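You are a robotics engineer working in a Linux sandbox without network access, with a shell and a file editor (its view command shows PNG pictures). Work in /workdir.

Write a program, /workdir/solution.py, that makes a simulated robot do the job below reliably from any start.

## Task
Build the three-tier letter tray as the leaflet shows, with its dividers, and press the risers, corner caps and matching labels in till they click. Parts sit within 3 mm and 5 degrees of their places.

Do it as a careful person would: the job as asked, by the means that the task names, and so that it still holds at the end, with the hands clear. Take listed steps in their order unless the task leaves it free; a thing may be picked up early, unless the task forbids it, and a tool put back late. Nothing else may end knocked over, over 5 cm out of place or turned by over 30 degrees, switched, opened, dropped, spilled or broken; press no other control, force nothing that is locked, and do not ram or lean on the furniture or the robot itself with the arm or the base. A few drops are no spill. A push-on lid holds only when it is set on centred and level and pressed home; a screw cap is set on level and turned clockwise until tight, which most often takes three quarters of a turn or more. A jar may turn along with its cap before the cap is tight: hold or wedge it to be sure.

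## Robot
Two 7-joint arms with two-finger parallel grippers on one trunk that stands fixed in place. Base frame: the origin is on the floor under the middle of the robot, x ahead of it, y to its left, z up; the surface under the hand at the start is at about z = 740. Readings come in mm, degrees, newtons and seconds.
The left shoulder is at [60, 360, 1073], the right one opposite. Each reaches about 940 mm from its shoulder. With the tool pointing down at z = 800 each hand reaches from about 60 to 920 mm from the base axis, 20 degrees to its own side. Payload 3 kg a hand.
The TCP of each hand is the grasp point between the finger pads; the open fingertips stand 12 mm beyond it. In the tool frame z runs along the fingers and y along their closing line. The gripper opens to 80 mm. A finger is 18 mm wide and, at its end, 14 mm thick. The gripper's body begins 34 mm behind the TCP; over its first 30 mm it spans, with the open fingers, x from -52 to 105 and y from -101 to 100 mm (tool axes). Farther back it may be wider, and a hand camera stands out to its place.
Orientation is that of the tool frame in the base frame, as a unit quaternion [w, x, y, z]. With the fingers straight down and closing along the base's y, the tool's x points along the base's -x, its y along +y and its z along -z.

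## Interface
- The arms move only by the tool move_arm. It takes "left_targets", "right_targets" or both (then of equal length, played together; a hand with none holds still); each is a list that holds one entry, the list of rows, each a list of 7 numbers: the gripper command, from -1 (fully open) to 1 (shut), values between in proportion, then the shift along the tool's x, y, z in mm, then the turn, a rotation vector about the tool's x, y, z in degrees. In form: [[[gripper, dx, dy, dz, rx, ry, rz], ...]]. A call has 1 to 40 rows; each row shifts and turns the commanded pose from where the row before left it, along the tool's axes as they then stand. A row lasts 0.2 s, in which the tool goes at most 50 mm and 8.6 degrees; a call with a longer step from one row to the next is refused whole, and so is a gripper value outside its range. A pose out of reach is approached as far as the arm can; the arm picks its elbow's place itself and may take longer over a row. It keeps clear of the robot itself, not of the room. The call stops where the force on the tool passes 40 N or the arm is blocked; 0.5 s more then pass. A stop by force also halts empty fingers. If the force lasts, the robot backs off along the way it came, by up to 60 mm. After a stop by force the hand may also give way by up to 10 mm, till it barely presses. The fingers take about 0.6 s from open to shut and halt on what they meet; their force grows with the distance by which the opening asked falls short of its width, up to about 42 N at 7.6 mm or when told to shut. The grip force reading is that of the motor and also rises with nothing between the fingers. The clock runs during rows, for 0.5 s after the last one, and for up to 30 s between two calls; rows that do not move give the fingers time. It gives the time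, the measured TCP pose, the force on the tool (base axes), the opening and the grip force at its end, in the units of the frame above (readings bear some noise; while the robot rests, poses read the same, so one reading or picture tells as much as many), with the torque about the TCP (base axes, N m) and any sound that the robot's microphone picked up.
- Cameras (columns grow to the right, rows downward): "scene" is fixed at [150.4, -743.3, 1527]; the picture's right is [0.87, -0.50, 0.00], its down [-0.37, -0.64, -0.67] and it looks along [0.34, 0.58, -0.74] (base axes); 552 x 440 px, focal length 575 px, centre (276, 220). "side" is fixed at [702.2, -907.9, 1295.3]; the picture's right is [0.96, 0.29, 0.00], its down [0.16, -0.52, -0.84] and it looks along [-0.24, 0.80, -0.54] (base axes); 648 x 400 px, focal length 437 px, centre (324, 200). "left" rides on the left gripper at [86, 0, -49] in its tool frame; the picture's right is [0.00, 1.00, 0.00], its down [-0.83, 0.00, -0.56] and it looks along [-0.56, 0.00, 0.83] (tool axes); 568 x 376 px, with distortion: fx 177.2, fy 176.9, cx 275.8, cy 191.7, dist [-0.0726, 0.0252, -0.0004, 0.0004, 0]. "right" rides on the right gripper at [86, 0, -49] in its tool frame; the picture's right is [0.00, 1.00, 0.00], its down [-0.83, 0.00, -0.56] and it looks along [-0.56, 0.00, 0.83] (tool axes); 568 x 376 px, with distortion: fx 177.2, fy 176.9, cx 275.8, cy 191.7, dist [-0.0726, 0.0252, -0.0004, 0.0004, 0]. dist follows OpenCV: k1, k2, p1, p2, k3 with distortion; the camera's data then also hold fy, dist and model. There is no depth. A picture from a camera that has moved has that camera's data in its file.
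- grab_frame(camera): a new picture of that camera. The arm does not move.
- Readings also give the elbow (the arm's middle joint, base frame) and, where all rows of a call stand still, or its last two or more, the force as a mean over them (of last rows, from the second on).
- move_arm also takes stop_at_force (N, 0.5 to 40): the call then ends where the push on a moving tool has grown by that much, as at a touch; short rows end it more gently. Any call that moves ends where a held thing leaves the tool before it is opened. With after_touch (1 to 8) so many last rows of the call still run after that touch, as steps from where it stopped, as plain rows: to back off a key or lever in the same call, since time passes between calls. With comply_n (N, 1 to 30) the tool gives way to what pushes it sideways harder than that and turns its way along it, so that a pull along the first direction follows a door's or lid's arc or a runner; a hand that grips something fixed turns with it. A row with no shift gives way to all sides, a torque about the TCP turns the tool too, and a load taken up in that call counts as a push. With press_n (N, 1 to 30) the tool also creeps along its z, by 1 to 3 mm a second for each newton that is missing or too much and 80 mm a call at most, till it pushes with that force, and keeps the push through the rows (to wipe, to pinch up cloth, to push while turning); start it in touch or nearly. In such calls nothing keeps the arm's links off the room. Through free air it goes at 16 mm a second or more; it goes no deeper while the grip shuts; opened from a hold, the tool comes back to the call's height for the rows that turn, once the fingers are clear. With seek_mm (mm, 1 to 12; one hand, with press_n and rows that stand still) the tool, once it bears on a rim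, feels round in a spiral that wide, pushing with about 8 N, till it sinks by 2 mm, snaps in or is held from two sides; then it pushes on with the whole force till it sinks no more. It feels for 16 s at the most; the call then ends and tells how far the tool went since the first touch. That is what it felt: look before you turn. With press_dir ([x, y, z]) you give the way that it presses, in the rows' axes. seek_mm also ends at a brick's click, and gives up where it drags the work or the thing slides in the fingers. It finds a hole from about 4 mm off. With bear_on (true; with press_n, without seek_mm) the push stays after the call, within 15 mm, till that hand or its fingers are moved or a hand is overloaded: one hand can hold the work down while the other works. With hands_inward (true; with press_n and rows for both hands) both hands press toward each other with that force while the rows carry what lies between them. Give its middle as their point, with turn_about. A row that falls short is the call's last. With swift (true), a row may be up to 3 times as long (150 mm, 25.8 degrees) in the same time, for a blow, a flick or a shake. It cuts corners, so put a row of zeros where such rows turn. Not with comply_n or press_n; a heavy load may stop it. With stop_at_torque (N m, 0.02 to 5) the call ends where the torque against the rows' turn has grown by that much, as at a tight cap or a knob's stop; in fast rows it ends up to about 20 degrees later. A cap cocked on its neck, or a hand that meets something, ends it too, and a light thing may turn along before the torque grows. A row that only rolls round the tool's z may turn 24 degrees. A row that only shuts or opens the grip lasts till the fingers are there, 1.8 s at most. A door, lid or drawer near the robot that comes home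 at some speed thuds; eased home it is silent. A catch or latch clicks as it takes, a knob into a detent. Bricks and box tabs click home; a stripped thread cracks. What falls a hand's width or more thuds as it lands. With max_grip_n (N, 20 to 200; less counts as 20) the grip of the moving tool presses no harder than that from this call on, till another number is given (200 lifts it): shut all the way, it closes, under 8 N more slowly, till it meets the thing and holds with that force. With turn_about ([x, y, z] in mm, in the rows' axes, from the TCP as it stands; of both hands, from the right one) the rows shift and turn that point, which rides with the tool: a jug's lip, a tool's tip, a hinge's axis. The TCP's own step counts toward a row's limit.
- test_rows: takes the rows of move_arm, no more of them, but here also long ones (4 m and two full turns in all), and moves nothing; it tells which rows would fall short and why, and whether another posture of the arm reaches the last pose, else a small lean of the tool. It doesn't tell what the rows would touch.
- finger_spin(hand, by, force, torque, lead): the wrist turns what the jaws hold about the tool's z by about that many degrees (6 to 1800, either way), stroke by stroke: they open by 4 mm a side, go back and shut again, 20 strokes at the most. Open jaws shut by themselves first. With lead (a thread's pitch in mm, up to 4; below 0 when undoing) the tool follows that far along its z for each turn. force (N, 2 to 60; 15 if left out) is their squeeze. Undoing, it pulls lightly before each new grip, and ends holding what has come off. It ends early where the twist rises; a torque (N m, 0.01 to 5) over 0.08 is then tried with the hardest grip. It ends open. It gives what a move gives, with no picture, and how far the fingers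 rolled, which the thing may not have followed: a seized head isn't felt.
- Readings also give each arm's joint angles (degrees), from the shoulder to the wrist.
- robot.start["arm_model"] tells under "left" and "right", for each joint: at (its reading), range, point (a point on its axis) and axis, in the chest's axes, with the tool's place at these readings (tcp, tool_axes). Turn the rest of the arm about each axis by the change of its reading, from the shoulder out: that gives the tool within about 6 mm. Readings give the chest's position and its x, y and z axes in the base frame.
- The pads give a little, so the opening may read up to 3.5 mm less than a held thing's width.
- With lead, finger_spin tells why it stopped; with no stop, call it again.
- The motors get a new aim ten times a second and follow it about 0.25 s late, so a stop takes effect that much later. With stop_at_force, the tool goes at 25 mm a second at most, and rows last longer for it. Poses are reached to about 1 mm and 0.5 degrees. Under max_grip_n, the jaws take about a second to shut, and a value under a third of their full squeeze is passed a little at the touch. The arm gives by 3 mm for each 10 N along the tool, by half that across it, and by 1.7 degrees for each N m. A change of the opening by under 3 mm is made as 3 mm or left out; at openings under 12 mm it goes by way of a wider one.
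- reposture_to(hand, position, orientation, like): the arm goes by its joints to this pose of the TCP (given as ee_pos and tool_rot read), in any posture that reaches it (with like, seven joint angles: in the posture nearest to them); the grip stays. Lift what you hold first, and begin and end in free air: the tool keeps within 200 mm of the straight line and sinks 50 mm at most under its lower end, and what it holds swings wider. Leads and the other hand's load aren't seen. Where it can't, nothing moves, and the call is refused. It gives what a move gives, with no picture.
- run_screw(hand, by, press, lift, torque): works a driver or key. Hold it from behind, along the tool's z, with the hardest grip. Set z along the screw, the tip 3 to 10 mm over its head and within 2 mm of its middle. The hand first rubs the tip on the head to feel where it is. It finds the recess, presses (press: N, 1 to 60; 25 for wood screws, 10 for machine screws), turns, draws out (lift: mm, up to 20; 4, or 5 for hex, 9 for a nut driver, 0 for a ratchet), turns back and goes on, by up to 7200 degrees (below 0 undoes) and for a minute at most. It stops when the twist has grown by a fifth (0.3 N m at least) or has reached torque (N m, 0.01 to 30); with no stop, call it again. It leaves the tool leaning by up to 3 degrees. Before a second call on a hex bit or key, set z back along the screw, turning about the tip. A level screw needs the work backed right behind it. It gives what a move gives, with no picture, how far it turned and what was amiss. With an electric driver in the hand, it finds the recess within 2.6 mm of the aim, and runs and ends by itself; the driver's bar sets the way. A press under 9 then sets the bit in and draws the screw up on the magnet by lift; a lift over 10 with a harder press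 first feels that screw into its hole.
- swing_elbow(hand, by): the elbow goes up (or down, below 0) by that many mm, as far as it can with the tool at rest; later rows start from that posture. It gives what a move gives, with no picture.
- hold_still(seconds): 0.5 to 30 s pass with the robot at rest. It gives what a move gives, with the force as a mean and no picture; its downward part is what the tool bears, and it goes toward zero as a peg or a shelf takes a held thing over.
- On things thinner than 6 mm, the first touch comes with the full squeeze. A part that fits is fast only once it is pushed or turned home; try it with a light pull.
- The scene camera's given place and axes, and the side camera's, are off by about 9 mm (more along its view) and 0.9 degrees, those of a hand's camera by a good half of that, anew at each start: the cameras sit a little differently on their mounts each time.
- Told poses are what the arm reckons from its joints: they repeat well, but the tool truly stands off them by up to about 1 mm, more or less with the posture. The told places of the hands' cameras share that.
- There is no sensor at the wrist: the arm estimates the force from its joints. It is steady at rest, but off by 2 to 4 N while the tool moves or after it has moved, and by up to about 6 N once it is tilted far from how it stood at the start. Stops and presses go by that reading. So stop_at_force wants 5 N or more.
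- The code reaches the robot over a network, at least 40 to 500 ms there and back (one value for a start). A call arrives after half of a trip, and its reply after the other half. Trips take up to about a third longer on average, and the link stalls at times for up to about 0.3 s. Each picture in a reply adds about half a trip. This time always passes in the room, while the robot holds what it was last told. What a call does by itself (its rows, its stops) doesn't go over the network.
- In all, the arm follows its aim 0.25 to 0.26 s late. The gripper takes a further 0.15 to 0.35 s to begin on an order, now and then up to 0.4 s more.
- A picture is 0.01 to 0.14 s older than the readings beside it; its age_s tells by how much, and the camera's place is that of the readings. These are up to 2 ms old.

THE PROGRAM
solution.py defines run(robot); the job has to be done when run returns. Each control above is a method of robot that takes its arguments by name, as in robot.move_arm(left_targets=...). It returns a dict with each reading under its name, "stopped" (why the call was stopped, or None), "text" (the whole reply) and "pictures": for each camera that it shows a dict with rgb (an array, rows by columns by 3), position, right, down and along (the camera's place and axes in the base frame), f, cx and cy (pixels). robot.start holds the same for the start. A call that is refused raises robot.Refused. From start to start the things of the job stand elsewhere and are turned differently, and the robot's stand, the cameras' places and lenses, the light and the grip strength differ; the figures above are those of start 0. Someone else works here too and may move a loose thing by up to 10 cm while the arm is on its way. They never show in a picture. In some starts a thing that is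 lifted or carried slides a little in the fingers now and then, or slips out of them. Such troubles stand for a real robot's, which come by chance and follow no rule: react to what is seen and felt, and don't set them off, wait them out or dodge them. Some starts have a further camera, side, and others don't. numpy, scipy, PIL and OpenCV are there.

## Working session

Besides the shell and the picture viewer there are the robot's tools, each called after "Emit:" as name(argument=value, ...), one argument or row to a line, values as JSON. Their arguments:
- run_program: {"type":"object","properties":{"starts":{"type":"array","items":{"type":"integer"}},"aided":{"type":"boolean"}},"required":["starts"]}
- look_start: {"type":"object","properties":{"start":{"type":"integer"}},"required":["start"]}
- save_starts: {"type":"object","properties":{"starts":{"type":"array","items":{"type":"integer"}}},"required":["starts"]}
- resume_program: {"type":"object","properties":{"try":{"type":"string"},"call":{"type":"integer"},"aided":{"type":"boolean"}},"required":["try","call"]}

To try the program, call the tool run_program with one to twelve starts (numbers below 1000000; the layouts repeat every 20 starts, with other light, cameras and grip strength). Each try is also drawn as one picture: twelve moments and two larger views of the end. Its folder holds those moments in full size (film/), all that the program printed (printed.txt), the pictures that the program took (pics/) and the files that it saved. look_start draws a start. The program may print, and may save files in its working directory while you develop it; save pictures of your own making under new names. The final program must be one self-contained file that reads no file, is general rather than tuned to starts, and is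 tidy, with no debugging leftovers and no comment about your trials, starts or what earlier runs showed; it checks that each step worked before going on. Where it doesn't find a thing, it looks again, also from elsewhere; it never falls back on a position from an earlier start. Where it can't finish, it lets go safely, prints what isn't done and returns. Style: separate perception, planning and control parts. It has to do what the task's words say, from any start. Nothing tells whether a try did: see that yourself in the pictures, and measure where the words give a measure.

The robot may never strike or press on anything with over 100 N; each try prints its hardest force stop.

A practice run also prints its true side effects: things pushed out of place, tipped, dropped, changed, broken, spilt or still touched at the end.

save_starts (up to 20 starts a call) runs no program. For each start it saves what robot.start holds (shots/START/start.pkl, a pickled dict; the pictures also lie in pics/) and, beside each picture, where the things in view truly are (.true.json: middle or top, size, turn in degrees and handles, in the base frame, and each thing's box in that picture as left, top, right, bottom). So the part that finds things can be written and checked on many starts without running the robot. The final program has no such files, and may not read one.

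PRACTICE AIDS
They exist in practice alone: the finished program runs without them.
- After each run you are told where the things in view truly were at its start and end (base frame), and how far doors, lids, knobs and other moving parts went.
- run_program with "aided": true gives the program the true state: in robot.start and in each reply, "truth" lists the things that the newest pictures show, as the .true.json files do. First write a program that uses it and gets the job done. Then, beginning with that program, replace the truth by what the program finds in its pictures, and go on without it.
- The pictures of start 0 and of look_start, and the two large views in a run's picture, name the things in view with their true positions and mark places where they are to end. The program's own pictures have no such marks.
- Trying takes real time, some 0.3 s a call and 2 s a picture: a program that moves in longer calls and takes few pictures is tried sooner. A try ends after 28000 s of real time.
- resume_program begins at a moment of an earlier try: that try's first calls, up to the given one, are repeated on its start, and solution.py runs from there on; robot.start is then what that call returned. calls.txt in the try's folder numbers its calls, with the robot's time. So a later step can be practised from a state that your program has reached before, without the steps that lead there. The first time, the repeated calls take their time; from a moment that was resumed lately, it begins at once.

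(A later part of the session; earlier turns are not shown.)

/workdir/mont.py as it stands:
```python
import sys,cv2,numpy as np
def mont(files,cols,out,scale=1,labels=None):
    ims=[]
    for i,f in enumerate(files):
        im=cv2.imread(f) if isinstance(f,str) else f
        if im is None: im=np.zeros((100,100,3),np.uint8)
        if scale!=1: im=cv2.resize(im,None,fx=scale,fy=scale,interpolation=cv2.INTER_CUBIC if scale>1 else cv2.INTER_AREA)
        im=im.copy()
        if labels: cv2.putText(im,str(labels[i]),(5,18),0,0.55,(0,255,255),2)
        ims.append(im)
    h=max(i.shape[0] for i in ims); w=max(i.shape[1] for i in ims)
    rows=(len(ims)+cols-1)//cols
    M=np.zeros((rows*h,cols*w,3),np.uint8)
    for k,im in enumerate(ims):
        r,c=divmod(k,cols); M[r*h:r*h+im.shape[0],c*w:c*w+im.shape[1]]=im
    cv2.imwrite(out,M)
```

```bash
cd /workdir && cat src/40_planning.py
```

```text
# ======================================================================== planning

SIDES = {"left": 1, "right": -1}
OPPOSITE = {"left": "right", "right": "left"}
WRIST_RANGE, STEEPEST = 150.0, 55.0
ROOMY = 15.0                # a gap beyond this is as good as any

# The leaflet's steps, part by part: which part goes into which tray, and where.
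Step = collections.namedtuple("Step", "name tray seat")


def tier(colour, corner_part):
    return ([Step(colour + " label", colour + " tray", pose((0, POCKET_Y, POCKET_FLOOR)))]
            + [Step(corner_part, colour + " tray", pose((*corner, TRAY_HEIGHT))) for corner in CORNERS])


ON_RISERS = pose((0, 0, TRAY_HEIGHT + RISER_BODY))
STEPS = [*tier("teal", "riser"), Step("orange tray", "teal tray", ON_RISERS),
         *tier("orange", "riser"), Step("cream tray", "orange tray", ON_RISERS),
         *tier("cream", "cap"), *(Step("divider", "cream tray", pose((0, y, TRAY_FLOOR))) for y in SLOT_YS)]


def shoulder(side):
    return np.array([60.0, 360.0 * SIDES[side], 1073.0])


def wrist_of(tool):
    return tool[:3, 3] - 210 * tool[:3, 2]


def wrist_middle(side, tool):
    """The heading that a tool in this place has when the wrist is in the middle of its range."""
    x, y, _ = wrist_of(tool) - shoulder(side)
    return np.degrees(np.arctan2(y, x)) - 45.0 * SIDES[side]


def wrist_turn(side, tool):
    return wrap(heading(tool) - wrist_middle(side, tool))


def strain(side, tool):
    """How awkward a pose is for an arm: 0 if easy, infinite if out of its range."""
    reach = norm((wrist_of(tool) - shoulder(side))[:2])
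    turn = abs(wrist_turn(side, tool))
    across = -tool[1, 3] * SIDES[side]
    if turn > WRIST_RANGE or not 230 < reach < 780 or across > 300:
        return np.inf
    return max(0, turn - 100) / 40 + max(0, reach - 520) / 100 + max(0, 330 - reach) / 50 + max(0, across - 100) / 50


def work_strain(side, tool):
    """The same for a pose in which a part is taken up or pushed home, which goes best with the tool upright."""
    tilt = norm(lean(tool))
    return strain(side, tool) + tilt / 10 if tilt < STEEPEST else np.inf


def between(side, stops, step, turn=8.0):
    """Poses that follow on from the first stop through the others, with the wrist going the way that it can."""
    spans = [np.r_[t[:3, 3], wrist_middle(side, t) + wrist_turn(side, t), lean(t)] for t in stops]
    poses = []
    for a, b in zip(spans, spans[1:]):
        count = np.ceil(max(norm(b[:3] - a[:3]) / step, (abs(b[3] - a[3]) + norm(b[4:] - a[4:])) / turn, 1e-6))
        poses += [nudged(tool_pose(c[:3], c[3]), [0, 0, 0, *c[4:]]) for c in np.linspace(a, b, int(count) + 1)[1:]]
    return poses


def backed_off(tool, distance):
    return tool @ pose((0, 0, -distance))


def viewpoint(eye, yaw=0.0, pitch=20.0):
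    """The tool's pose that puts its camera at eye."""
    tool = tool_pose((0, 0, 0), yaw, pitch)
    return shifted(tool, eye - (tool @ NOMINAL_MOUNT)[:3, 3])


class Obstacles:
    """All that a hand must keep clear of."""

    def __init__(self, placed_shapes):
        self.points = np.vstack([apply(where, shape.skin) for shape, where in placed_shapes] + [[0, 0, 0]])
        self.known = {}

    def gap(self, shape, where, beside=False):
        """How far a shape is from the obstacles; with beside, only from those that reach up to it."""
        bottom = lowest(shape, where)
        local = apply(inv(where), self.points[self.points[:, 2] > bottom - 0.7] if beside else self.points)
        near = ((local > shape.low - ROOMY - 5) & (local < shape.high + ROOMY + 5)).all(1)
        above_table = ROOMY if beside and bottom > TABLE_Z + 0.7 else bottom - TABLE_Z
        return min(shape.distance(local[near]), above_table)

    def hand_gap(self, side, tool, opening):
        """The least gap of the fingers, the hand and the wrist, up to ROOMY."""
        toward = apply(inv(tool), shoulder(side))
        wrist = tool @ pose(yaw=np.degrees(np.arctan2(toward[1], toward[0])))
        gap = ROOMY
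        for shape, where, margin in ((HAND, tool, 2), (fingers(round(opening)), tool, 0), (WRIST, wrist, 2)):
            if gap > 0:
                gap = min(gap, self.gap(shape, where, beside=not margin) - margin)
        return gap

    def cost(self, side, tool, opening):
        """What speaks against bringing a hand straight down to this pose; infinite if it cannot be done."""
        key = (side, round(opening), *np.round(tool[:3].ravel(), 1))
            cost, gap = work_strain(side, tool), ROOMY
            for height in (0, 15, 40, 80, 140):
                if np.isfinite(cost) and gap > 1:
                    gap = min(gap, self.hand_gap(side, raised(tool, height), opening))
            self.known[key] = cost + tightness(gap)

    def clear_height(self, side, tool, opening):
        """This pose, raised if need be till the hand has room."""
        while self.hand_gap(side, tool, opening) < ROOMY - 3:
            tool = raised(tool, 15)
        return tool

    def route(self, side, start, end, opening, load=None):
        """Stops that lead up from start, across as low as is safe, and down to end. load is (shape, in the tool)."""
        def clear(tool):
            carried = load is None or self.gap(load[0], tool @ load[1]) >= ROOMY - 3
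            return carried and self.hand_gap(side, tool, opening) >= ROOMY - 5

        halfway = between(side, [start, end], 20.0)
        halfway = halfway[len(halfway) // 2]
        detour = shifted(halfway, (min(start[0, 3], end[0, 3], 400.0) - halfway[0, 3], 0, 0))
        for z in max(start[2, 3], end[2, 3], TABLE_Z + 75) + np.arange(0, 300, 15):
            for corners in ([start, end], [start, detour, end]):
                stops = [at_height(corner, z) for corner in corners]
                if all(clear(tool) for tool in between(side, stops, 20.0)[::-1] + stops[:1]):
                    return stops + [end]
        raise Trouble(f"there is no free way for the {side} arm")


def tightness(gap):
    return max(20 / gap - 20 / ROOMY, 0) if gap > 1 else np.inf


# A hold is the tool's pose in a part's own frame, the width that the jaws read there, and their opening before and
# after. Only a hold from the top leaves the part free to go into its seat.
Hold = collections.namedtuple("Hold", "tool width opening cost from_top")
ALL_ROUND, ALONG, ACROSS, LEANS = range(0, 360, 15), (0, 180), (90, 270), (0, -12, 12, -24, 24)
ON_HEAD, ON_SIDE, ASKEW = [pitched(180)], [pitched(-90)], [pitched(-CAP_RESTS[1])]
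ON_FACE = [pose(yaw=turn) @ pitched(-90) for turn in ACROSS]


def holds(width, tips, yaws, pitches=(0,), spots=((0, 0),), rests=None, cost=0.0):
    """Holds over some spots, with the fingertips down to the height tips, on a part that stands or rests like this."""
    found = []
    for rest, spot, yaw, pitch in itertools.product(rests or [SELF], spots, yaws, pitches):
        depth = FINGER_TIP * np.cos(np.radians(pitch)) + PAD_X * abs(np.sin(np.radians(pitch)))
        opening = width + (12 if width < 25 else 8)
        found.append(Hold(rest @ tool_pose((*spot, tips + depth), yaw, pitch), width, opening, cost, rests is None))
    return found


TRAY_HOLDS = [hold for x, side in itertools.product((-WALL_X, WALL_X), (-1, 1))
              for hold in holds(2.8, 6, [90 * side], spots=[(x, -12 * side)])]
HOLDS = {
    TRAY: TRAY_HOLDS,
    RIBBED_TRAY: TRAY_HOLDS,
    RISER: (holds(13.1, 14, ALL_ROUND, LEANS)
            + holds(13.1, -5, ALONG, LEANS, [(4, 0)], ON_SIDE)
            + holds(13.1, -5, ALONG, LEANS, [(23, 0), (36, 0)], ON_SIDE, cost=1)
            + holds(60.0, -5, ACROSS, (0,), [(23, -4), (23, 0), (23, 4)], ON_SIDE, cost=3)),
    CAP: (holds(16.7, 2.5, ALL_ROUND, LEANS + (-36, 36))
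          + holds(6.3, -7, ALONG, (0,), [(-11, 0)], ON_SIDE, cost=1)
          + holds(6.3, 0.5, ALL_ROUND, rests=ON_HEAD, cost=1)
          + holds(16.7, -9, ALL_ROUND, LEANS, rests=ON_HEAD)
          + holds(16.7, -6, ALONG, LEANS, [(5, 0)], ON_SIDE) + holds(18.0, -6, ACROSS, LEANS, [(2, 0)], ON_SIDE, cost=2)
          + holds(16.7, -5, ALONG, LEANS, [(5, 0)], ASKEW) + holds(18.0, -5, ACROSS, LEANS, [(4, 0)], ASKEW, cost=3)),
    LABEL: (holds(4.1, 13, ALONG, LEANS) + holds(47.0, 13, ACROSS, cost=4) + holds(47.0, 17, ACROSS, cost=5)
            + holds(47.0, -1.5, ALONG, (0,), [(2, 0), (6, 0), (14, 0)], ON_FACE)
            + holds(27.0, -1.5, ACROSS, (0,), [(14, 0)], ON_FACE)),
    DIVIDER: (holds(2.3, 24, ALONG, LEANS) + holds(2.3, 24, ALONG, (0,), [(-25, 0), (25, 0)], cost=2)
              + holds(37.0, -0.5, ACROSS, (0,), [(19, -58), (19, 0), (19, 58)], ON_FACE)),
}
SYMMETRY = {RISER: ALL_ROUND, CAP: ALL_ROUND, LABEL: ALONG, DIVIDER: ALONG, TRAY: (0,), RIBBED_TRAY: (0,)}

# An arm takes a part by a hold and brings it to the pose goal. There the other hand may take it over by a second hold.
Plan = collections.namedtuple("Plan", "cost side hold goal second")


def best_seating(obstacles, side, shape, hold, seat):
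    """The best way for a hand to bring what it holds into a seat: its cost, and the part's pose there."""
    best = (np.inf, None)
    for turn in SYMMETRY[shape]:
        where = seat @ pose(yaw=turn)
        if work_strain(side, where @ hold.tool) < best[0]:
            cost = obstacles.cost(side, where @ hold.tool, hold.opening)
            best = min(best, (cost, where), key=lambda entry: entry[0])
    return best


def ranked_plans(scene, part, usable, go_on):
    """Plans that begin by taking a part up, cheapest first. go_on gives the further cost, the goal and the second hold."""
    obstacles = Obstacles(scene.apart_from(*scene.family(part)))
    where, ready = part.pose, []
    options = [(hold.cost + work_strain(side, where @ hold.tool), side, hold) for hold in usable for side in SIDES]
    for least, side, hold in sorted((o for o in options if np.isfinite(o[0])), key=lambda option: option[0]):
        while ready and ready[0].cost <= least:
            yield ready.pop(0)
        cost = hold.cost + obstacles.cost(side, where @ hold.tool, hold.opening)
        if np.isfinite(cost):
            more, goal, second = go_on(obstacles, side, hold)
            if np.isfinite(more):
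                ready = sorted(ready + [Plan(cost + more, side, hold, goal, second)], key=lambda plan: plan.cost)
    yield from ready


def direct_plans(scene, part, seat):
    """Plans in which one hand brings a part to its seat."""
    return ranked_plans(scene, part, [hold for hold in HOLDS[part.shape] if hold.from_top],
                        lambda obstacles, side, hold: (*best_seating(obstacles, side, part.shape, hold, seat), None))


def meeting_pose(side, giver, taker, place):
    """The pose of a part at which two hands on it, each from its own side, lean alike."""
    half = np.arccos(np.clip(giver[:3, 2] @ taker[:3, 2], -1, 1)) / 2
    inward, down = np.array([0, -SIDES[side] * np.sin(half), 0]), -UP * np.cos(half)
    turn, _ = Rotation.align_vectors([down + inward, down - inward, (-1, 0, 1)],
                                     [giver[:3, 2], taker[:3, 2], giver[:3, 0]], [1, 1, 0.001])
    return twist([*place, *turn.as_rotvec(degrees=True)])


def finger_gap(first, second):
    """The least gap between the fingers of two hands that pass a part from one hold to another."""
    offset = inv(first.tool) @ second.tool
    pairs = [(fingers(round(a)), fingers(round(b))) for a, b in (
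        (first.width, second.opening), (first.width, second.width), (first.opening, second.width))]
    return min(min(a.distance(apply(offset, b.wires)), b.distance(apply(inv(offset), a.wires))) for a, b in pairs)


def handover_plans(scene, part, seat):
    """Plans for a part that lies on its side or head: one hand turns it up, the other takes it from the top."""
    top = max(apply(thing.pose, thing.shape.high)[2] for thing in scene.things if thing.shape is not LEAFLET)
    place = (460, 0, max(top + 100, 920))
    seconds = [hold for hold in HOLDS[part.shape] if hold.from_top and norm(lean(hold.tool)) < 1
               and round(heading(hold.tool)) % 90 == 0]
    seconds += [hold._replace(tool=raised(hold.tool, 6), cost=hold.cost + 1) for hold in seconds if part.shape is not CAP]

    def go_on(obstacles, side, hold):
        best, other = (np.inf, None, None), OPPOSITE[side]
        for second in seconds:
            goal = meeting_pose(side, hold.tool, second.tool, place)
            giver, taker = goal @ hold.tool, goal @ second.tool
            cost = second.cost + strain(side, giver) + strain(other, taker)
            if cost < best[0]:
                cost += tightness(finger_gap(hold, second)) / 4
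            if cost < best[0]:
                cost += tightness(min(Obstacles([(HAND, giver)]).hand_gap(other, taker, second.opening),
                                      obstacles.hand_gap(side, giver, 80), obstacles.hand_gap(other, taker, 80)))
            if cost < best[0]:
                cost += best_seating(obstacles, other, part.shape, second, seat)[0]
                best = min(best, (cost, goal, second), key=lambda entry: entry[0])
        return best

    passable = [hold for hold in HOLDS[part.shape] if not hold.from_top and norm(lean(part.pose @ hold.tool)) < STEEPEST]
    return ranked_plans(scene, part, [hold for hold in passable if any(finger_gap(hold, s) > 1 for s in seconds)], go_on)


def seating_plans(scene, part, seat):
    return itertools.chain(direct_plans(scene, part, seat), handover_plans(scene, part, seat))


def resting_places(scene, part):
    """Poses in which a part, tilted as it is, could rest on the bare table away from the stack, nearest first."""
    obstacles = Obstacles(scene.apart_from(part))
    room = 35 + norm(part.shape.high - part.shape.low) / 2 * (part.shape in SMALL)
    stack, taken = scene["teal tray"].middle[:2], [part.middle[:2]]
    for spot in sorted(scene.bare, key=lambda spot: norm(spot - part.middle[:2])):
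        if (norm(spot - stack) > 260 and norm(spot - taken).min() > 40 and scene.floor_under(spot) == TABLE_Z
                and norm(obstacles.points[:, :2] - spot).min() > room):
            taken.append(spot)
            for turn in (0, 90, -90):
                goal = resting(part.shape, pose(yaw=turn) @ part.pose, spot, TABLE_Z)
                if obstacles.gap(part.shape, raised(goal, 2), beside=True) > ROOMY - 3:
                    yield goal


def best_setting_down(obstacles, side, hold, goals):
    """The first of some goals at which a hand can set a part down: the cost, and that goal."""
    for goal in goals:
        cost = obstacles.cost(side, raised(goal @ hold.tool, 2), hold.opening)
        if np.isfinite(cost):
            return cost, goal
    return np.inf, None


def foreseen(scene, part, steps):
    """The scene as it will be when a part is first wanted, that part in it, and its seat."""
    future = scene.copy()
    for step in steps:
        if step.name == part.name:
            return future, future.things[scene.things.index(part)], future[step.tray].pose @ step.seat
        for other in future.spare(step.name)[:1]:
            other.attach(future[step.tray], step.seat)
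            other.fitted = True


def shifting_plans(scene, part, steps):
    """Plans that only move a part to a place from which it can be brought to its seat when it is wanted."""
    future, twin, seat = foreseen(scene, part, steps)

    def handy(goal):
        twin.attach(None, goal)
        return any(seating_plans(future, twin, seat))

    goals = list(itertools.islice(filter(handy, itertools.islice(resting_places(scene, part), 24)), 6))
    return ranked_plans(scene, part, HOLDS[part.shape],
                        lambda obstacles, side, hold: (*best_setting_down(obstacles, side, hold, goals), None))


def close_viewpoints(obstacles, scene, part):
    """An arm and two poses from which its camera sees a part from close by and from different sides."""
    size = norm(part.shape.high - part.shape.low)
    points = apply(part.pose, part.shape.wires[::1 + len(part.shape.wires) // 12])
    slopes = (60, 45, 30) if part.shape is CAP else (30, 45)         # from above, a cap's head hides its pin
    options = []
    for yaw, rise, slope in itertools.product(range(0, 360, 30), (0, 25, 55, 95, 150, 220), slopes):
        eye = part.middle + pose(yaw=yaw)[:3, :3] @ (-np.tan(np.radians(slope)), 0, 1) * (65 + size / 2 + rise)
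        hidden = np.any([shape.hides(apply(inv(where), eye), apply(inv(where), points), 1)
                         for shape, where in scene.apart_from(part)], axis=0).mean()
        tool, cost = viewpoint(eye, yaw, 0), norm(eye - part.middle) / 40 + 10 * hidden + abs(slope - slopes[0]) / 7
        options += [(cost + strain(side, tool), side, tool) for side in SIDES]
    chosen = []
    for cost, side, tool in sorted(options, key=lambda option: option[0]):
        differs = all(side == s and 55 < abs(wrap(heading(tool) - heading(t))) < 155 for s, t in chosen)
        if differs and np.isfinite(cost) and obstacles.cost(side, tool, 80) - strain(side, tool) < 1:
            chosen.append((side, tool))
            if len(chosen) == 2:
                return side, [tool for _, tool in chosen]
    raise Trouble(f"there is no close view of the {part.name}")
```

```bash
cd /workdir && cat src/50_control.py src/55_lookout.py
```

```text
# ========================================================================= control

GIVE = 0.3                  # mm that the arm gives for each newton


class Arm:
    """One arm with its gripper and camera. Every move is reckoned from where the tool was last measured."""

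    def __init__(self, body, side, start):
        self.body, self.side = body, side
        self.read(start)
        self.asked_opening = self.opening
        self.mount = NOMINAL_MOUNT
        self.camera_offset = start["pictures"][side]["position"] - (self.tool @ NOMINAL_MOUNT)[:3, 3]
        self.hold = None
        self.clicked = False

    @property
    def pose(self):
        """What the hand holds has the arm for its parent."""
        return self.tool

    def read(self, reply):
        w, x, y, z = reply[self.side + "_tool_rot"]
        self.tool = pose(reply[self.side + "_ee_pos"])
        self.tool[:3, :3] = Rotation.from_quat([x, y, z, w]).as_matrix()
        self.force = np.array(reply[self.side + "_force"])
        self.opening = reply[self.side + "_opening"]

    def _rows(self, poses):
        command = float(np.clip(1 - self.asked_opening / 40, -1, 1))
        return [[command, *map(float, untwist(inv(a) @ b))] for a, b in zip([self.tool] + poses, poses)]

    def _play(self, poses, **options):
        """Send the poses as rows; give whether a force cut them short."""
        rows = self._rows(poses)
        for first in range(0, len(rows), 40):
            reply = self.body.call("move_arm", **{self.side + "_targets": [rows[first:first + 40]]}, **options)
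            self.clicked |= any(sound in (reply.get("heard") or "") for sound in ("snap", "click"))
            if "left the tool" in (reply["stopped"] or ""):
                raise Trouble("the part slipped out of the fingers")
            if "out of reach" in reply["text"]:
                raise OutOfReach(f"the {self.side} arm fell short")
            if reply["stopped"]:
                return True
        return False

    def can_follow(self, stops):
        rows = self._rows(between(self.side, [self.tool, *stops], 200.0, 40.0))
        return "fall short" not in self.body.call("test_rows", **{self.side + "_targets": [rows[:40]]})["text"]

    def move(self, *stops, step=45.0, **options):
        """Go through free air."""
        poses = between(self.side, [self.tool, *stops], step)
        if self._play(poses + poses[-1:], **options):
            raise Trouble(f"the {self.side} hand met something")

    def reposture(self, goal, like):
        x, y, z, w = Rotation.from_matrix(goal[:3, :3]).as_quat()
        self.body.call("reposture_to", hand=self.side, position=goal[:3, 3].tolist(), orientation=[w, x, y, z], like=like)

    def settle_at(self, goal, tolerance):
        """Come down to a pose in small steps, each of which makes up for what the last one fell short."""
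        self.move(raised(goal, 4), step=5.0, stop_at_force=10)
        for height in (2.5, 1.5, 0.7, 0, 0.7, 0, 0.7, 0):
            self.move(raised(goal, height))
            if height < 1 and norm(difference(goal, self.tool)[:2]) < tolerance:
                break

    def touch(self, depth):
        """Creep down by at most depth; give whether something stopped the tool."""
        return self._play(between(self.side, [self.tool, raised(self.tool, -depth)], 1.0), stop_at_force=5.0)

    def press(self, force):
        """Push straight down and ease off again."""
        self._play([self.tool] * 10, press_n=force, press_dir=(-self.tool[2, :3]).tolist())
        self.ease_off()

    def ease_off(self, more=0.0):
        self._play([raised(self.tool, 0.9 * GIVE * max(self.force[2], 0) + more)] * 2)

    def grip(self, opening):
        self.asked_opening = opening
        self._play([self.tool])

    def look(self):
        picture = self.body.call("grab_frame", camera=self.side)["pictures"][self.side]
        return View(picture, self.opening, self.mount, self.camera_offset)


class Body:
    """Both arms, moved so that they keep clear of the scene and of each other."""

    def __init__(self, robot, scene):
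        self.robot, self.scene = robot, scene
        self.arms = {side: Arm(self, side, robot.start) for side in SIDES}

    def call(self, control, **arguments):
        try:
            reply = getattr(self.robot, control)(**arguments)
        except self.robot.Refused as refusal:
            raise Trouble(f"{control} was refused: {refusal}") from refusal
        for arm in self.arms.values():
            if arm.side + "_ee_pos" in reply:
                arm.read(reply)
        return reply

    def load(self, arm):
        return next((thing for thing in self.scene.things if thing.parent is arm), None)

    def check_loads(self):
        """Note it if a hand has lost what it held."""
        for arm in self.arms.values():
            part = self.load(arm)
            if part and arm.opening < 0.4 * min(arm.hold.width, 7):
                part.attach(None)
                part.pose = levelled(part.pose, TABLE_Z)
                part.sure = False

    def obstacles(self, arm):
        return Obstacles([(thing.shape, thing.pose) for thing in self.scene.things if thing.root.parent is not arm])

    def travel(self, arm, goal):
        load = self.load(arm)
        arm.move(*self.obstacles(arm).route(arm.side, arm.tool, goal, max(arm.opening, arm.asked_opening),
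                                            load and (load.shape, load.local)))

    def stand_aside(self, arm):
        """Leave the middle of the table. An empty hand goes back to its easiest posture; a load stays over the table."""
        side = SIDES[arm.side]
        if self.load(arm):
            self.travel(arm, shifted(arm.tool, (450, 400 * side, 1000) - arm.tool[:3, 3]))
            return
        rest = tool_pose((390, 610 * side, 1050), 35 * side)
        if norm(difference(rest, arm.tool)) > 10:
            clear = backed_off(arm.tool, 120 * (norm(lean(arm.tool)) > 30))
            with contextlib.suppress(OutOfReach):
                arm.move(clear, at_height(clear, max(1000, clear[2, 3])), rest)
            arm.reposture(rest, [-35, -20, 0, 143, 0, 57, 0])

    def free(self, side):
        """Get the other arm out of the way of this one."""
        self.stand_aside(self.arms[OPPOSITE[side]])
        return self.arms[side]

    def can_do(self, part, plan):
        """Whether the arms, standing aside, can follow a plan."""
        def over(tool):
            return at_height(tool, max(tool[2, 3] + 60, 950))

        arm, grasp, goal = self.arms[plan.side], part.pose @ plan.hold.tool, plan.goal @ plan.hold.tool
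        if not arm.can_follow([at_height(grasp, arm.tool[2, 3]), grasp, over(grasp), over(goal), goal]):
            return False
        if plan.second is None:
            return True
        taking = plan.goal @ plan.second.tool
        return self.arms[OPPOSITE[plan.side]].can_follow([backed_off(taking, 150), taking])


# ====================================================================== looking about

# Where a camera looks from: x, y (to the arm's own side), z, the tool's yaw (likewise) and the opening.
TOUR = [(470, 450, 1060, 0, 80), (430, 230, 1060, 0, 30), (490, 90, 1050, -90, 80),
        (540, 190, 990, 0, 50), (350, 190, 990, 0, 80)]
SECOND_TOUR = [(380, 400, 1000, -30, 80), (560, 370, 1000, 20, 50), (450, 290, 970, -90, 80),
               (560, 60, 1010, -20, 80), (370, 30, 1010, -40, 30)]


class Lookout:
    """Takes the hands' cameras where they are needed and keeps the scene up to date."""

    def __init__(self, body):
        self.body, self.scene = body, body.scene

    def view_from(self, arm, tool):
        self.body.travel(arm, self.body.obstacles(arm).clear_height(arm.side, tool, 80))
        arm.move(arm.tool)
        return arm.look()

    def free_arms(self):
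        return [arm for arm in self.body.arms.values() if not self.body.load(arm)]

    def tour(self, stops):
        """Views of the whole table, by side."""
        views = {}
        for arm in self.free_arms():
            self.body.free(arm.side)
            side, views[arm.side] = SIDES[arm.side], []
            for x, y, z, yaw, arm.asked_opening in stops:
                views[arm.side].append(self.view_from(arm, viewpoint((x, y * side, z), yaw * side)))
        return views

    def overlook(self, point):
        """Three views of the table round a point."""
        arm = self.body.free(min(self.free_arms(), key=lambda a: norm(shoulder(a.side) - point)).side)
        arm.asked_opening, side = 80, SIDES[arm.side]
        return [self.view_from(arm, viewpoint((np.clip(point[0] + dx, 350, 560),
                                               side * np.clip(side * point[1] + dy, -150, 480), z), yaw * side))
                for dx, dy, z, yaw in ((-50, -40, 1060, 0), (20, 60, 1040, -80), (50, -20, 1020, -20))]

    def survey(self):
        """Calibrate the cameras and find everything."""
        for arm in self.body.arms.values():
            self.body.stand_aside(arm)
        views = {side: [] for side in SIDES}
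        for stops in (TOUR, SECOND_TOUR):
            for side, new in self.tour(stops).items():
                if not views[side]:
                    self.body.arms[side].mount, _ = find_mount(new)
                views[side] += new
            self.take_stock(views)
            if not self.scene.missing():
                break
        for name in self.scene.missing():
            if INVENTORY[name][0] not in SMALL:
                raise Trouble(f"the {name} is not to be found")
            self.scene.add(name, pose((*TABLE_MIDDLE, TABLE_Z))).sure = False
        self.scene.bare = bare_spots(self.scene, views["left"] + views["right"])

    def take_stock(self, views):
        scene, everywhere = self.scene, views["left"] + views["right"]
        for _ in range(2):
            if len(scene.all("tray") + scene.all("rack")) < 5:
                find_trays(scene, everywhere)
                find_racks(scene, everywhere)
                for side, arm in self.body.arms.items():
                    arm.mount, _ = calibrate_on(scene, views[side])
        for rack in scene.all("rack"):
            find_rack_contents(scene, rack, everywhere)
        if scene.all("rack") and not scene.all("leaflet"):
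            find_leaflet(scene, everywhere)
        find_caps(scene, everywhere)
        for cap in scene.strays():
            if not cap.sure and not self.inspect(cap):
                scene.things.remove(cap)

    def widening_views(self, point):
        """Views of the place round a point, then of the whole table, then of the whole table from elsewhere."""
        yield self.overlook(point)
        for stops in (TOUR, SECOND_TOUR):
            yield sum(self.tour(stops).values(), [])

    def relocate(self, thing):
        """Find a tray or a rack again that is no longer where it was."""
        thing.sure = any(find_moved(self.scene, thing, views) for views in self.widening_views(thing.middle))
        if not thing.sure:
            raise Trouble(f"the {thing.name} is not to be found")

    def inspect(self, part):
        """Look at a stray from close by; give whether it is there, and note how it lies."""
        side, tools = close_viewpoints(Obstacles(self.scene.apart_from()), self.scene, part)
        arm = self.body.free(side)
        arm.asked_opening = 80
        views = [self.view_from(arm, tool) for tool in tools]
        merit, where = (fit_cap if part.shape is CAP else fit_fallen)(self.scene, part, views)
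        part.sure = merit > 0.5
        if part.sure:
            part.pose = where
        return part.sure

    def look_for(self, part, step):
        """Find a small part that is not where it was. It may have dropped into a rack's seat or into that of the step."""
        scene, tried = self.scene, []
        scene.things.remove(part)
        try:
            for views in self.widening_views(part.middle):
                self.check_stands(views)
                seats = [(rack, seat) for rack in scene.all("rack") for shape, seat in empty_seats(scene, rack)
                         if shape is part.shape] + [(scene[step.tray], raised(step.seat, 1))] * (step.name == part.name)
                for stand, seat in seats:
                    if stands_at(scene, part.shape, stand.pose @ seat, views):
                        part.attach(stand, seat)
                        part.sure = True
                        return
                for where in likely_places(scene, part, views)[:2]:
                    part.attach(None, where)
                    if all(norm(part.middle - point) > 25 for point in tried):
                        tried.append(part.middle)
                        if self.inspect(part):
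                            return
            raise Trouble(f"the {part.name} is not to be found")
        finally:
            scene.things.append(part)

    def check_stands(self, views):
        """Bring the poses of the trays and racks that these views show up to date."""
        for thing in self.scene.all("tray") + self.scene.all("rack"):
            if not any(t.parent is thing for t in self.scene.all("tray")):
                near = best_views(views, thing.shape, thing.pose, 2)
                if near and near[0].sees(apply(thing.pose, thing.shape.wires[::9])).mean() > 0.7:
                    if not refit(self.scene, thing, near):
                        find_moved(self.scene, thing, near)

    def catch_up(self, step):
        """Look again for whatever is not sure to be where it was, the large things first."""
        for thing in sorted(self.scene.things, key=lambda thing: thing.shape in SMALL):
            if not thing.sure and thing.shape in SMALL:
                self.look_for(thing, step)
            elif not thing.sure:
                self.relocate(thing)

    def confirm(self, arm, part):
        """Look at a part from just over its hold; give whether it is there, and bring its pose up to date."""
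        view = arm.look()
        if part.shape is CAP and part.parent is None:
            merit, where = fit_cap(self.scene, part, [view], [round(tilt_of(part.pose))])
            part.sure = merit > 0.7
            if part.sure:
                part.pose = where
        elif part.parent is None:
            part.sure = refit(self.scene, part, [view])
        elif refit(self.scene, part.parent, [view]):
            part.sure = stands_at(self.scene, part.shape, part.pose, [view])
        else:
            part.parent.sure = False
            return False
        return part.sure
```

```bash
cd /workdir && cat src/60_job.py dev/hook.py ed.py resume.sh lg.py
```

```text
# ============================================================================= job

ATTEMPTS = 7
# How far each part goes down from first touching its seat, and how hard it is pressed till it clicks.
SINKS = {RISER: RISER_PIN, CAP: CAP_PIN, LABEL: POCKET_TOP - POCKET_FLOOR, DIVIDER: TRAY_HEIGHT - TRAY_FLOOR,
         TRAY: RISER_TOP - RISER_BODY, RIBBED_TRAY: RISER_TOP - RISER_BODY}
PRESSES = {RISER: (21, 25, 29), CAP: (12, 18, 24), LABEL: (18, 23, 28)}
# Where to try next, along the tool's x and y, when a part lands beside its hole.
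PECKS = [(0, 0), (0, 0), (0.7, 0), (-0.7, 0), (0, 0.6), (0, -0.6), (1.4, 0), (-1.4, 0),
         (0.7, 0.8), (-0.7, -0.8), (0.7, -0.8), (-0.7, 0.8), (2.3, 0), (-2.3, 0)]


class Job:
    def __init__(self, robot):
        self.scene = Scene()
        self.body = Body(robot, self.scene)
        self.lookout = Lookout(self.body)
        self.steps = list(STEPS)

    # ------------------------------------------------------------ taking and letting go

    def choose(self, part, plans):
        """The first of the plans that the arms can follow."""
        for arm in self.body.arms.values():
            self.body.stand_aside(arm)
        return next((plan for plan in itertools.islice(plans, 15) if self.body.can_do(part, plan)), None)

    def close_on(self, arm, part, hold):
        """Shut the jaws on a part, which they centre and square between them."""
        arm.grip(0)
        if abs(arm.opening - hold.width) > (1.5 if hold.from_top else 2.5):
            arm.grip(hold.opening)
            part.sure = False
            raise Trouble(f"the fingers missed the {part.name}")
        off = untwist(inv(arm.tool) @ part.pose @ hold.tool)
        part.attach(arm, twist(off * (1, 0, 1, 0, 1, 0)) @ inv(hold.tool))
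        arm.hold = hold

    def steady(self, arm, cap):
        """Stop a cap that spins on the spot by pinching it for a moment."""
        head = apply(cap.pose, (0, 0, 5))
        pinch = tool_pose((*head[:2], self.scene.floor_under(head) + 3 + FINGER_TIP), heading(arm.tool))
        if np.isfinite(Obstacles(self.scene.apart_from(cap)).cost(arm.side, pinch, 34)):
            arm.asked_opening, cap.sure = 34, False
            arm.move(raised(pinch, 25))
            arm.settle_at(pinch, 1.0)
            for opening in (0, 22, 34):
                arm.grip(opening)
            arm.move(raised(pinch, 25), step=8.0)

    def pick(self, part, plan):
        """Take a part up as planned; give the arm that holds it."""
        arm, planned = self.body.arms[plan.side], part.pose @ plan.hold.tool
        arm.asked_opening = plan.hold.opening
        self.body.travel(arm, raised(planned, 60 if part.shape in TRAYS else 25))
        if not self.lookout.confirm(arm, part):
            raise Trouble(f"the {part.name} is not where it was")
        moved = difference(part.pose @ plan.hold.tool, planned)
        if part.shape is CAP and norm(moved[3:]) > 15:
            self.steady(arm, part)
        if norm(moved[:3]) > 10 or norm(moved[3:]) > 15:
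            raise Trouble(f"the {part.name} has moved")
        arm.settle_at(part.pose @ plan.hold.tool, 0.5)
        if part.shape in (LABEL, DIVIDER) and not plan.hold.from_top and arm.touch(4):
            arm.ease_off(0.2)
        self.close_on(arm, part, plan.hold)
        arm.move(raised(arm.tool, 12), step=4.0)
        return arm

    def hand_over(self, giver, part, plan):
        """Turn a part up and pass it to the other hand; give that arm."""
        taker = self.body.arms[OPPOSITE[giver.side]]
        self.body.travel(giver, plan.goal @ inv(part.local))
        if not refit_held(self.scene, part, giver.look()):
            raise Trouble(f"the {part.name} is awry in the fingers")
        taker.asked_opening = plan.second.opening
        grasp = part.pose @ plan.second.tool
        self.body.travel(taker, backed_off(grasp, 150))
        taker.move(backed_off(grasp, 20), step=20.0)
        view = taker.look()
        fit, where = fit_in_hand(part, part.pose, view, [(fingers(round(giver.opening)), giver.tool)], (1, 1, 1, 1, 1, 1))
        if fit.score > 0.5:
            part.pose = at_likely_distance(part, where, view)
        grasp = part.pose @ plan.second.tool
        taker.move(backed_off(grasp, 2), step=4.0, stop_at_force=10)
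        for distance in (1, 0):
            taker.move(backed_off(grasp, distance))
        self.close_on(taker, part, plan.second)
        giver.grip(plan.hold.opening)
        giver.move(backed_off(giver.tool, 30), step=5.0)
        self.body.stand_aside(giver)
        return taker

    def let_go(self, arm):
        arm.grip(arm.hold.opening)
        arm.move(raised(arm.tool, 30), step=8.0)

    def set_down(self, arm, part, goal):
        self.body.travel(arm, raised(goal @ inv(part.local), 15))
        if arm.touch(25):
            arm.ease_off()
        part.attach(None)
        part.sure = False
        self.let_go(arm)

    # ------------------------------------------------------------ seating

    def look_at_seat(self, arm, part, tray, seat, height):
        """Hold a part over its seat and see where both are."""
        for _ in range(3):
            tool = raised(tray.pose @ seat, height) @ inv(part.local)
            if part.shape in TRAYS:                 # aside, or it would hide the risers
                tool = tool @ pose((0, 55 * np.sign(part.local[1, 3]), 0))
            self.body.travel(arm, tool)
            view = arm.look()
            if not refit_held(self.scene, part, view):
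                raise Trouble(f"the {part.name} is awry in the fingers")
            if refit(self.scene, tray, [view], reach=5):
                return
            self.lookout.relocate(tray)
            self.body.free(arm.side)
        raise Trouble(f"the {tray.name} does not show under the {part.name}")

    def insert(self, arm, part, tray, seat):
        """Bring the held part into a seat of a tray and press it home."""
        held = arm.hold._replace(tool=inv(part.local))
        _, where = best_seating(self.body.obstacles(arm), arm.side, part.shape, held, tray.pose @ seat)
        if where is None:
            raise Trouble(f"there is no way to seat the {part.name}")
        seat, sink = inv(tray.pose) @ where, SINKS[part.shape]

        def tool_at(height):
            return raised(tray.pose @ seat, height) @ inv(part.local)

        for count, peck in enumerate(PECKS):
            self.look_at_seat(arm, part, tray, seat, sink + (15 if count else 32))
            arm.move(tool_at(sink + 12))
            aside = pose(yaw=heading(arm.tool))[:3, :2] @ peck * (3 if part.shape in TRAYS else 1)
            arm.settle_at(shifted(tool_at(sink + 1), aside), 0.25)
            if self.push_home(arm, part, (tray.pose @ seat)[2, 3], 12 if count < 6 else 17):
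                break
            arm.move(raised(arm.tool, (tool_at(sink + 12) - arm.tool)[2, 3]), step=5.0)
        else:
            raise Trouble(f"the {part.name} does not find its seat")
        part.attach(tray, seat)
        part.fitted = True
        self.let_go(arm)
        refit(self.scene, tray, [arm.look()])

    def push_home(self, arm, part, seat_z, force):
        """Lower a part that is just over its seat; give whether it went home. Only a part that has sunk is pressed hard."""
        def height():
            return part.pose[2, 3] - seat_z

        arm.clicked, sink = False, SINKS[part.shape]
        arm.touch(sink + 6)
        if part.shape not in PRESSES:
            arm.press(8)
            return height() < (6 if part.shape in TRAYS else 3)
        if height() > 3 and not arm.clicked:
            arm.press(force)
        for force in PRESSES[part.shape]:
            if height() < 3.5 and not arm.clicked:
                arm.press(force)
        if height() > 3.5 and not arm.clicked:
            # It rests on the rim, which tells how far from the camera it really is.
            error = height() - np.clip(height(), sink - 3, sink - 0.5)
            sight = part.pose[:3, 3] - (arm.tool @ arm.mount)[:3, 3]
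            part.pose = shifted(part.pose, -np.clip(error, -4, 4) * sight / min(sight[2], -50))
        return arm.clicked

    # ------------------------------------------------------------ the steps

    def shift(self, part):
        """Move a stray to where there is more room, if it can be taken at all."""
        plan = self.choose(part, shifting_plans(self.scene, part, self.steps))
        if plan:
            self.set_down(self.pick(part, plan), part, plan.goal)
            self.lookout.catch_up(self.steps[0])

    def make_room(self):
        """Move the strays that cannot be taken to their seats from where they lie, now or when the stack has grown."""
        for part in self.scene.strays():
            if not any(seating_plans(*foreseen(self.scene, part, self.steps))):
                self.shift(part)

    def fetch(self, name, seat):
        """Take up a part for a seat, strays first; give the arm that holds it ready, and the part."""
        def effort(part):
            best = next((plan.cost for plan in direct_plans(self.scene, part, seat)), 100)
            return best + norm(part.middle - seat[:3, 3]) / 500

        strays = [part for part in self.scene.strays() if part.name == name]
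        for part in strays + sorted((part for part in self.scene.spare(name) if part not in strays), key=effort):
            plan = self.choose(part, seating_plans(self.scene, part, seat))
            if plan:
                arm = self.pick(part, plan)
                return (self.hand_over(arm, part, plan) if plan.second else arm), part
        for part in strays[:1]:
            self.shift(part)
        raise Trouble(f"no {name} could be taken from where it was")

    def clear_hands(self):
        """Bring both hands out of the way, and set down what they still hold."""
        self.body.check_loads()
        for arm in self.lookout.free_arms():
            self.body.stand_aside(arm)
        for arm in self.body.arms.values():
            part = self.body.load(arm)
            if part:
                _, goal = best_setting_down(self.body.obstacles(arm), arm.side, arm.hold._replace(tool=inv(part.local)),
                                            resting_places(self.scene, part))
                if goal is None:
                    raise Trouble(f"there is no room to set the {part.name} down")
                self.set_down(arm, part, goal)
                self.body.stand_aside(arm)

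    def do(self, step):
        tray = self.scene[step.tray]
        for _ in range(ATTEMPTS):
            try:
                self.clear_hands()
                self.lookout.catch_up(step)
                self.make_room()
                arm, part = self.fetch(step.name, tray.pose @ step.seat)
                return self.insert(arm, part, tray, step.seat)
            except Trouble as trouble:
                print(f"{step.name}: {trouble}")
        raise Trouble(f"the {step.name} could not be fitted")

    def build(self):
        self.lookout.survey()
        while self.steps:
            self.do(self.steps[0])
            self.steps.pop(0)


def run(robot):
    job = Job(robot)
    try:
        job.build()
    except Trouble as trouble:
        print(f"Not finished, because {trouble}. Left to fit:", ", ".join(step.name for step in job.steps))
    for _ in range(2):
        with contextlib.suppress(Trouble):
            job.clear_hands()


import pickle, time, sys, traceback, os
np.set_printoptions(precision=2, suppress=True, linewidth=200)
JOB, CALLS, CUR = [], [0], {}
def dump_scene(scene):
    return [(t.name, t.pose, scene.things.index(t.parent) if t.parent in scene.things else None, t.row) for t in scene.things]
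def say(*a): print(f'[{CALLS[0]}]', *a, file=open('log.txt', 'a'))
def wrap_(owner, name):
    def deco(new):
        old = owner[name] if isinstance(owner, dict) else getattr(owner, name)
        f = lambda *a, **k: new(old, *a, **k)
        if isinstance(owner, dict): owner[name] = f
        else: setattr(owner, name, f)
    return deco
G = globals()
@wrap_(Body, 'call')
def _(old, self, n, **k):
    CALLS[0] += 1; rep = old(self, n, **k)
    if 'truth' in rep: CUR['truth'] = rep['truth']
    if n == 'grab_frame':
        arm = self.arms[k['camera']]
        by = [f.name for f in traceback.extract_stack() if f.name not in ('<lambda>', '_')][-6:]
        pickle.dump(dict(pic=rep['pictures'][arm.side], open=arm.opening, mount=arm.mount, offset=arm.camera_offset, side=arm.side, call=CALLS[0], scene=dump_scene(self.scene), truth=rep.get('truth'), by=by), open(f'v{CALLS[0]:04d}.pkl', 'wb'))
    elif n == 'test_rows':
        if 'short' in rep['text']: say('  test', rep['text'][:200])
    else:
        print(CALLS[0], n, *[np.round(np.r_[rep[h + '_ee_pos'], rep[h + '_joint angles']]).astype(int).tolist() for h in SIDES if h + '_ee_pos' in rep], file=open('joints.txt', 'a'))
        extra = [l for l in rep['text'].split('\n') if l and not l.startswith(('stops so', 'left_', 'right_', 'time_s', 'chest', 'left joints', 'right joints', 'truth'))]
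        if extra and not (k.get('stop_at_force') == 5.0 and len(extra) == 1 and 'stopped' in extra[0]): say('  #', str(extra)[:260])
    return rep
@wrap_(Job, '__init__')
def _(old, self, robot): JOB[:] = [self]; old(self, robot)
@wrap_(Trouble, '__init__')
def _(old, self, *a): say('TROUBLE', *a); old(self, *a)
@wrap_(G, 'locate')
def _(old, *a, **k): CUR['fit'] = old(*a, **k); return CUR['fit']
@wrap_(G, 'refit')
def _(old, scene, thing, *a, **k):
    p = thing.pose; r = old(scene, thing, *a, **k); f = CUR['fit']; say('  refit', thing.name, difference(thing.pose, p), f'{f.score:.2f} {f.support:.0f}'); return r
@wrap_(G, 'fit_in_hand')
def _(old, part, *a): r = old(part, *a); CUR.setdefault('hand', []).append(r[0]); say('  inhand', part.name, difference(r[1], part.pose), f'{r[0].score:.2f} {r[0].support:.0f}') if len(a[2]) == 1 else 0; return r
@wrap_(G, 'refit_held')
def _(old, scene, part, view):
    CUR['hand'] = []; p = part.local; r = old(scene, part, view); f = CUR['hand'][0]; say('  held', part.name, difference(part.local, p), f'{f.score:.2f} {f.support:.0f} {max(f.score for f in CUR["hand"]):.2f}', r); return r
@wrap_(G, 'fit_cap')
def _(old, *a): r = old(*a); say('  cap', round(r[0], 2), r[1][:3, 3], 'tilt', round(tilt_of(r[1])), 'yaw', round(yaw_of(r[1] @ pitched(-tilt_of(r[1]))))); return r
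@wrap_(G, 'fit_fallen')
def _(old, scene, part, *a): r = old(scene, part, *a); say('  fallen', part.name, round(r[0], 2), apply(r[1], part.shape.middle), 'z', r[1][:3, 2], 'x', r[1][:3, 0]); return r
@wrap_(G, 'likely_places')
def _(old, scene, part, *a): r = old(scene, part, *a); say('  likely', [apply(w, part.shape.middle).round().tolist() for w in r[:4]]); return r
@wrap_(Job, 'pick')
def _(old, self, part, plan):
    p, g = part.pose, part.pose @ plan.hold.tool
    say('PICK', part.name, p[:3, 3].round(), plan.side, 'hd', round(heading(g)), 'lean', round(norm(lean(g))), 'w', plan.hold.width, 'cost', round(plan.cost, 1), 'HANDOVER' * bool(plan.second), 'cpu', round(time.process_time()))
    return old(self, part, plan)
@wrap_(Job, 'close_on')
def _(old, self, arm, part, hold):
    e = untwist(inv(part.pose @ hold.tool) @ arm.tool)[:3]
    CUR['e'] = e; return old(self, arm, part, hold)
@wrap_(Arm, 'grip')
def _(old, self, w): old(self, w); say('  closed', self.opening, CUR.get('e')) if w == 0 else 0
@wrap_(Job, 'set_down')
def _(old, self, arm, part, goal): say('SETDOWN', part.name, goal[:3, 3].round()); return old(self, arm, part, goal)
@wrap_(Job, 'insert')
def _(old, self, arm, part, tray, seat):
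    CUR.update(part=part, tray=tray, seat=seat)
    try: r = old(self, arm, part, tray, seat); say('DONE', part.name); return r
    finally: CUR.pop('part')
def off(arm):
    return pose(yaw=heading(arm.tool))[:3, :3].T @ (CUR['part'].pose[:3, 3] - (CUR['tray'].pose @ CUR['seat'])[:3, 3]) if 'part' in CUR else arm.tool[:3, 3]
@wrap_(Arm, 'touch')
def _(old, self, *a): b = off(self); r = old(self, *a); say('  touch', b, '->', off(self), 'lean', round(norm(lean(self.tool))), r); return r
@wrap_(Arm, 'press')
def _(old, self, *a): old(self, *a); say('  press', a, self.clicked, off(self))
def save_state(job):
    T = job.scene.things
    st = dict(things=[(t.name, t.local, T.index(t.parent) if t.parent in T else None, t.row, t.fitted, t.sure) for t in T], bare=job.scene.bare, steps=len(job.steps),
              arms={s: (a.mount, a.camera_offset, a.asked_opening) for s, a in job.body.arms.items()}, call=CALLS[0])
    pickle.dump(st, open(f'state{CALLS[0]:04d}.pkl', 'wb'))
def load_scene(scene, st):
    for n, local, par, row, fitted, sure in st['things']:
        t = scene.add(n, local); t.row, t.fitted, t.sure = row, fitted, sure
    for t, e in zip(scene.things, st['things']): t.parent = None if e[2] is None else scene.things[e[2]]
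    scene.bare = st['bare']; return scene
def load_state(job, st):
    load_scene(job.scene, st); job.steps = STEPS[len(STEPS) - st['steps']:]
    for s, a in job.body.arms.items(): a.mount, a.camera_offset, a.asked_opening = st['arms'][s]
    CALLS[0] = st['call']
@wrap_(Lookout, 'catch_up')
def _(old, self, step): save_state(JOB[0]); return old(self, step)
def sub(p,*pairs):
    s=open(p).read()
    for a,b in pairs:
        assert s.count(a)==1,(p,a,s.count(a))
        s=s.replace(a,b)
    open(p,'w').write(s)
def cut(p,a,b,new):
    s=open(p).read(); i=s.index(a); j=s.index(b,i) if b else len(s); open(p,'w').write(s[:i]+new+s[j:])
G,V,S,P,C,L,J=('/workdir/src/'+n+'.py' for n in ('10_geometry','20_vision','30_scene','40_planning','50_control','55_lookout','60_job'))
#!/bin/bash
# usage: resume.sh runs/NNN_startS CALL [extra files] : builds solution.py that continues from the saved state
cd /workdir; f=$1/state$(printf %04d $2).pkl; shift; shift
python - "$f" <<'PY' > /tmp/resume_part.py
import sys,base64
print("\nimport base64\n_STATE = pickle.loads(base64.b64decode('%s'))"%base64.b64encode(open(sys.argv[1],'rb').read()).decode())
print("_init3 = Job.__init__\ndef _init4(self, robot):\n    robot.start.setdefault('pictures', {})\n    for s in SIDES: robot.start['pictures'].setdefault(s, {'position': np.zeros(3)})\n    _init3(self, robot); load_state(self, _STATE)\nJob.__init__ = _init4\nLookout.survey = lambda self: None")
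PY
./build.sh dev/hook.py /tmp/resume_part.py "$@"
import sys,re
# compact log: one line per part
for d in sys.argv[1:]:
    print('==',d); line=''
    for l in open(d+'/log.txt'):
        c,r=re.match(r'\[(\d+)\] (.*)',l.rstrip()).groups() if l.startswith('[') else ('',l)
        r=r.strip()
        if r.startswith('PICK'):
            m=re.match(r'PICK (.*?) \[.*?\] (\w)\w+ hd (\S+) lean (\S+) w (\S+) cost (\S+) (\w*) ?cpu',r); 
            if line: print(line)
            line=f'[{c}] {m[1]} {m[2]} l{m[4]} w{m[5]} {m[7]}'
        elif r.startswith('touch'):
            z=re.findall(r'\[(.*?)\]',r); line+=' t%.1f'%float(z[1].split()[2])
        elif r.startswith('press'):
            m=re.match(r'press \((\d+),\) (\w+) \[(.*?)\]',r); line+=' p%s%s%.1f'%(m[1],'*' if m[2]=='True' else ':',float(m[3].split()[2]))
        elif r.startswith('TROUBLE'): line+=f' !![{c}]'+r[8:]
        elif r.startswith('SETDOWN'): line+=' '+r
        elif r.startswith('DONE'): line+=' OK'
    print(line)
```

```bash
cd /workdir && cat dbg.py sh.py t20.py | head -120; ls runs | tail -12; ls runs/022_start4 | grep state | tail -3
```

```text
from lib import *
import pickle
from mont import mont
np.set_printoptions(precision=2,suppress=True,linewidth=170)
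def load(f): return pickle.load(open(f,'rb'))
def draw(view,matches,sc=3,crop=None):
    im=cv2.resize(np.ascontiguousarray(view.image.astype(np.uint8)[:,:,::-1]),None,fx=sc,fy=sc,interpolation=cv2.INTER_CUBIC)
    for m in matches:
        for p,o,c in zip(m.pixel,m.offset,m.contrast):
            cv2.circle(im,tuple(np.round(((p+.5)*sc-.5)*16).astype(int)),14,(0,255,0) if abs(o)<.7 and c>6 else (255,0,255),-1,cv2.LINE_AA,4)
    if crop=='auto':
        p=np.vstack([m.pixel for m in matches]);lo=np.maximum(p.min(0)-10,0);hi=p.max(0)+10;crop=(*lo.astype(int),*hi.astype(int))
    if crop: im=im[int(crop[1]*sc):int(crop[3]*sc),int(crop[0]*sc):int(crop[2]*sc)]
    return im
def V(r): return View(r['pic'],r['open'],r['mount'],r['offset'])
def crop_at(v,p,r=30,sc=4,matches=()):
    px=v.project(np.array(p,float)).astype(int); x0,y0=np.clip(px-r,0,(568-2*r,376-2*r))
    return draw(v,matches,sc,(x0,y0,x0+2*r,y0+2*r))
def scene_of(L):
    sc=Scene()
    for n,p,par,row in L: t=sc.add(n,p); t.row=row
    for t,(n,p,par,row) in zip(sc.things,L):
        if par is not None: t.attach(sc.things[par])
    return sc
def state_scene(f):
    st=load(f); scene=Scene()
    for n, local, par, row, fitted, sure in st['things']:
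        t = scene.add(n, local); t.row, t.fitted, t.sure = row, fitted, sure
    for t, e in zip(scene.things, st['things']): t.parent = None if e[2] is None else scene.things[e[2]]
    scene.bare = st['bare']; return scene, STEPS[len(STEPS) - st['steps']:]
# sh.py [-r radius] [-s scale] run/start:call[:name or x,y,z] ... -> v/a.png, the believed scene drawn on the left
from dbg import *
import sys,glob
a=sys.argv[1:]; R,SC,COLS=60,3,2
while a[0].startswith('-'):
    k,x=a[:2]; a=a[2:]
    if k=='-r': R=int(x)
    if k=='-s': SC=int(x)
    if k=='-c': COLS=int(x)
ims=[]
for spec in a:
    d,c,*w=spec.split(':'); d='runs/'+d.replace('/','_start')
    f=min(glob.glob(d+'/v*.pkl'),key=lambda f:abs(int(f[-8:-4])-int(c))); r=load(f); sc=scene_of(r['scene']); v=V(r)
    if w and w[0][0].isdigit(): p=np.array(eval(w[0]),float)
    elif w and w[0]!='all': p=min(sc.all(w[0].replace('_',' ')),key=lambda t:norm(t.middle-v.tool[:3,3])).middle
    else: p=v.tool[:3,3]
    ms=[match_group(v,[(t.shape,t.pose)],sc.apart_from(t),2) for t in sc.things]
    if w and w[0]=='all': ims.append(draw(v,ms,SC))
    else: ims.append(np.hstack([crop_at(v,p,R,SC,ms),crop_at(v,p,R,SC)]))
while len(ims)%COLS and len(ims)>1: ims.append(ims[0]*0)
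cv2.imwrite('v/a.png',np.vstack([np.hstack(ims[k:k+COLS]) for k in range(0,len(ims),COLS)]))
from dbg import *
import glob,time
# offline: planner + stands_at on old confirm views
sc=scene_of(load('runs/019_start9/'+sorted(f.split('/')[-1] for f in glob.glob('runs/019_start9/v*.pkl'))[10])['scene'])
for name in ('teal label','riser','orange tray','cream label','cap','divider'):
    for p in sc.all(name)[:4]:
        t=time.time(); pl=next(seating_plans(*foreseen(sc,p,STEPS)),None)
        print(name,p.pose[:3,3].round(),pl and (round(pl.cost,1),pl.side,pl.hold.width,round(norm(lean(pl.hold.tool)))),round(time.time()-t,1))
for name,turned in (('riser',lying(RISER)),('cap',pitched(90)),('cap',pitched(180)),('cap',pitched(53)),('cream label',lying(LABEL)),('divider',lying(DIVIDER))):
  for yaw in (0,120,240):
    f,p,seat=foreseen(sc,sc.all(name)[0],STEPS); p.attach(None,resting(p.shape,pose(yaw=yaw)@turned,(350,-330) if name!="riser" else (330,-300),740))
    t=time.time(); pl=next(seating_plans(f,p,seat),None)
    print(name,round(tilt_of(p.pose)),yaw,pl and (round(pl.cost,1),pl.side,pl.hold.width,round(norm(lean(p.pose@pl.hold.tool))),pl.second and (pl.second.tool[:3,3].round(),round(heading(pl.goal@pl.hold.tool)),round(heading(pl.goal@pl.second.tool)),round(norm(lean(pl.goal@pl.second.tool))))),round(time.time()-t,1))
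021_start6
021_start9
022_start0
022_start10
022_start18
022_start19
022_start2
022_start3
022_start4
022_start5
022_start6
022_start8
state0297.pkl
state0332.pkl
state0361.pkl
```

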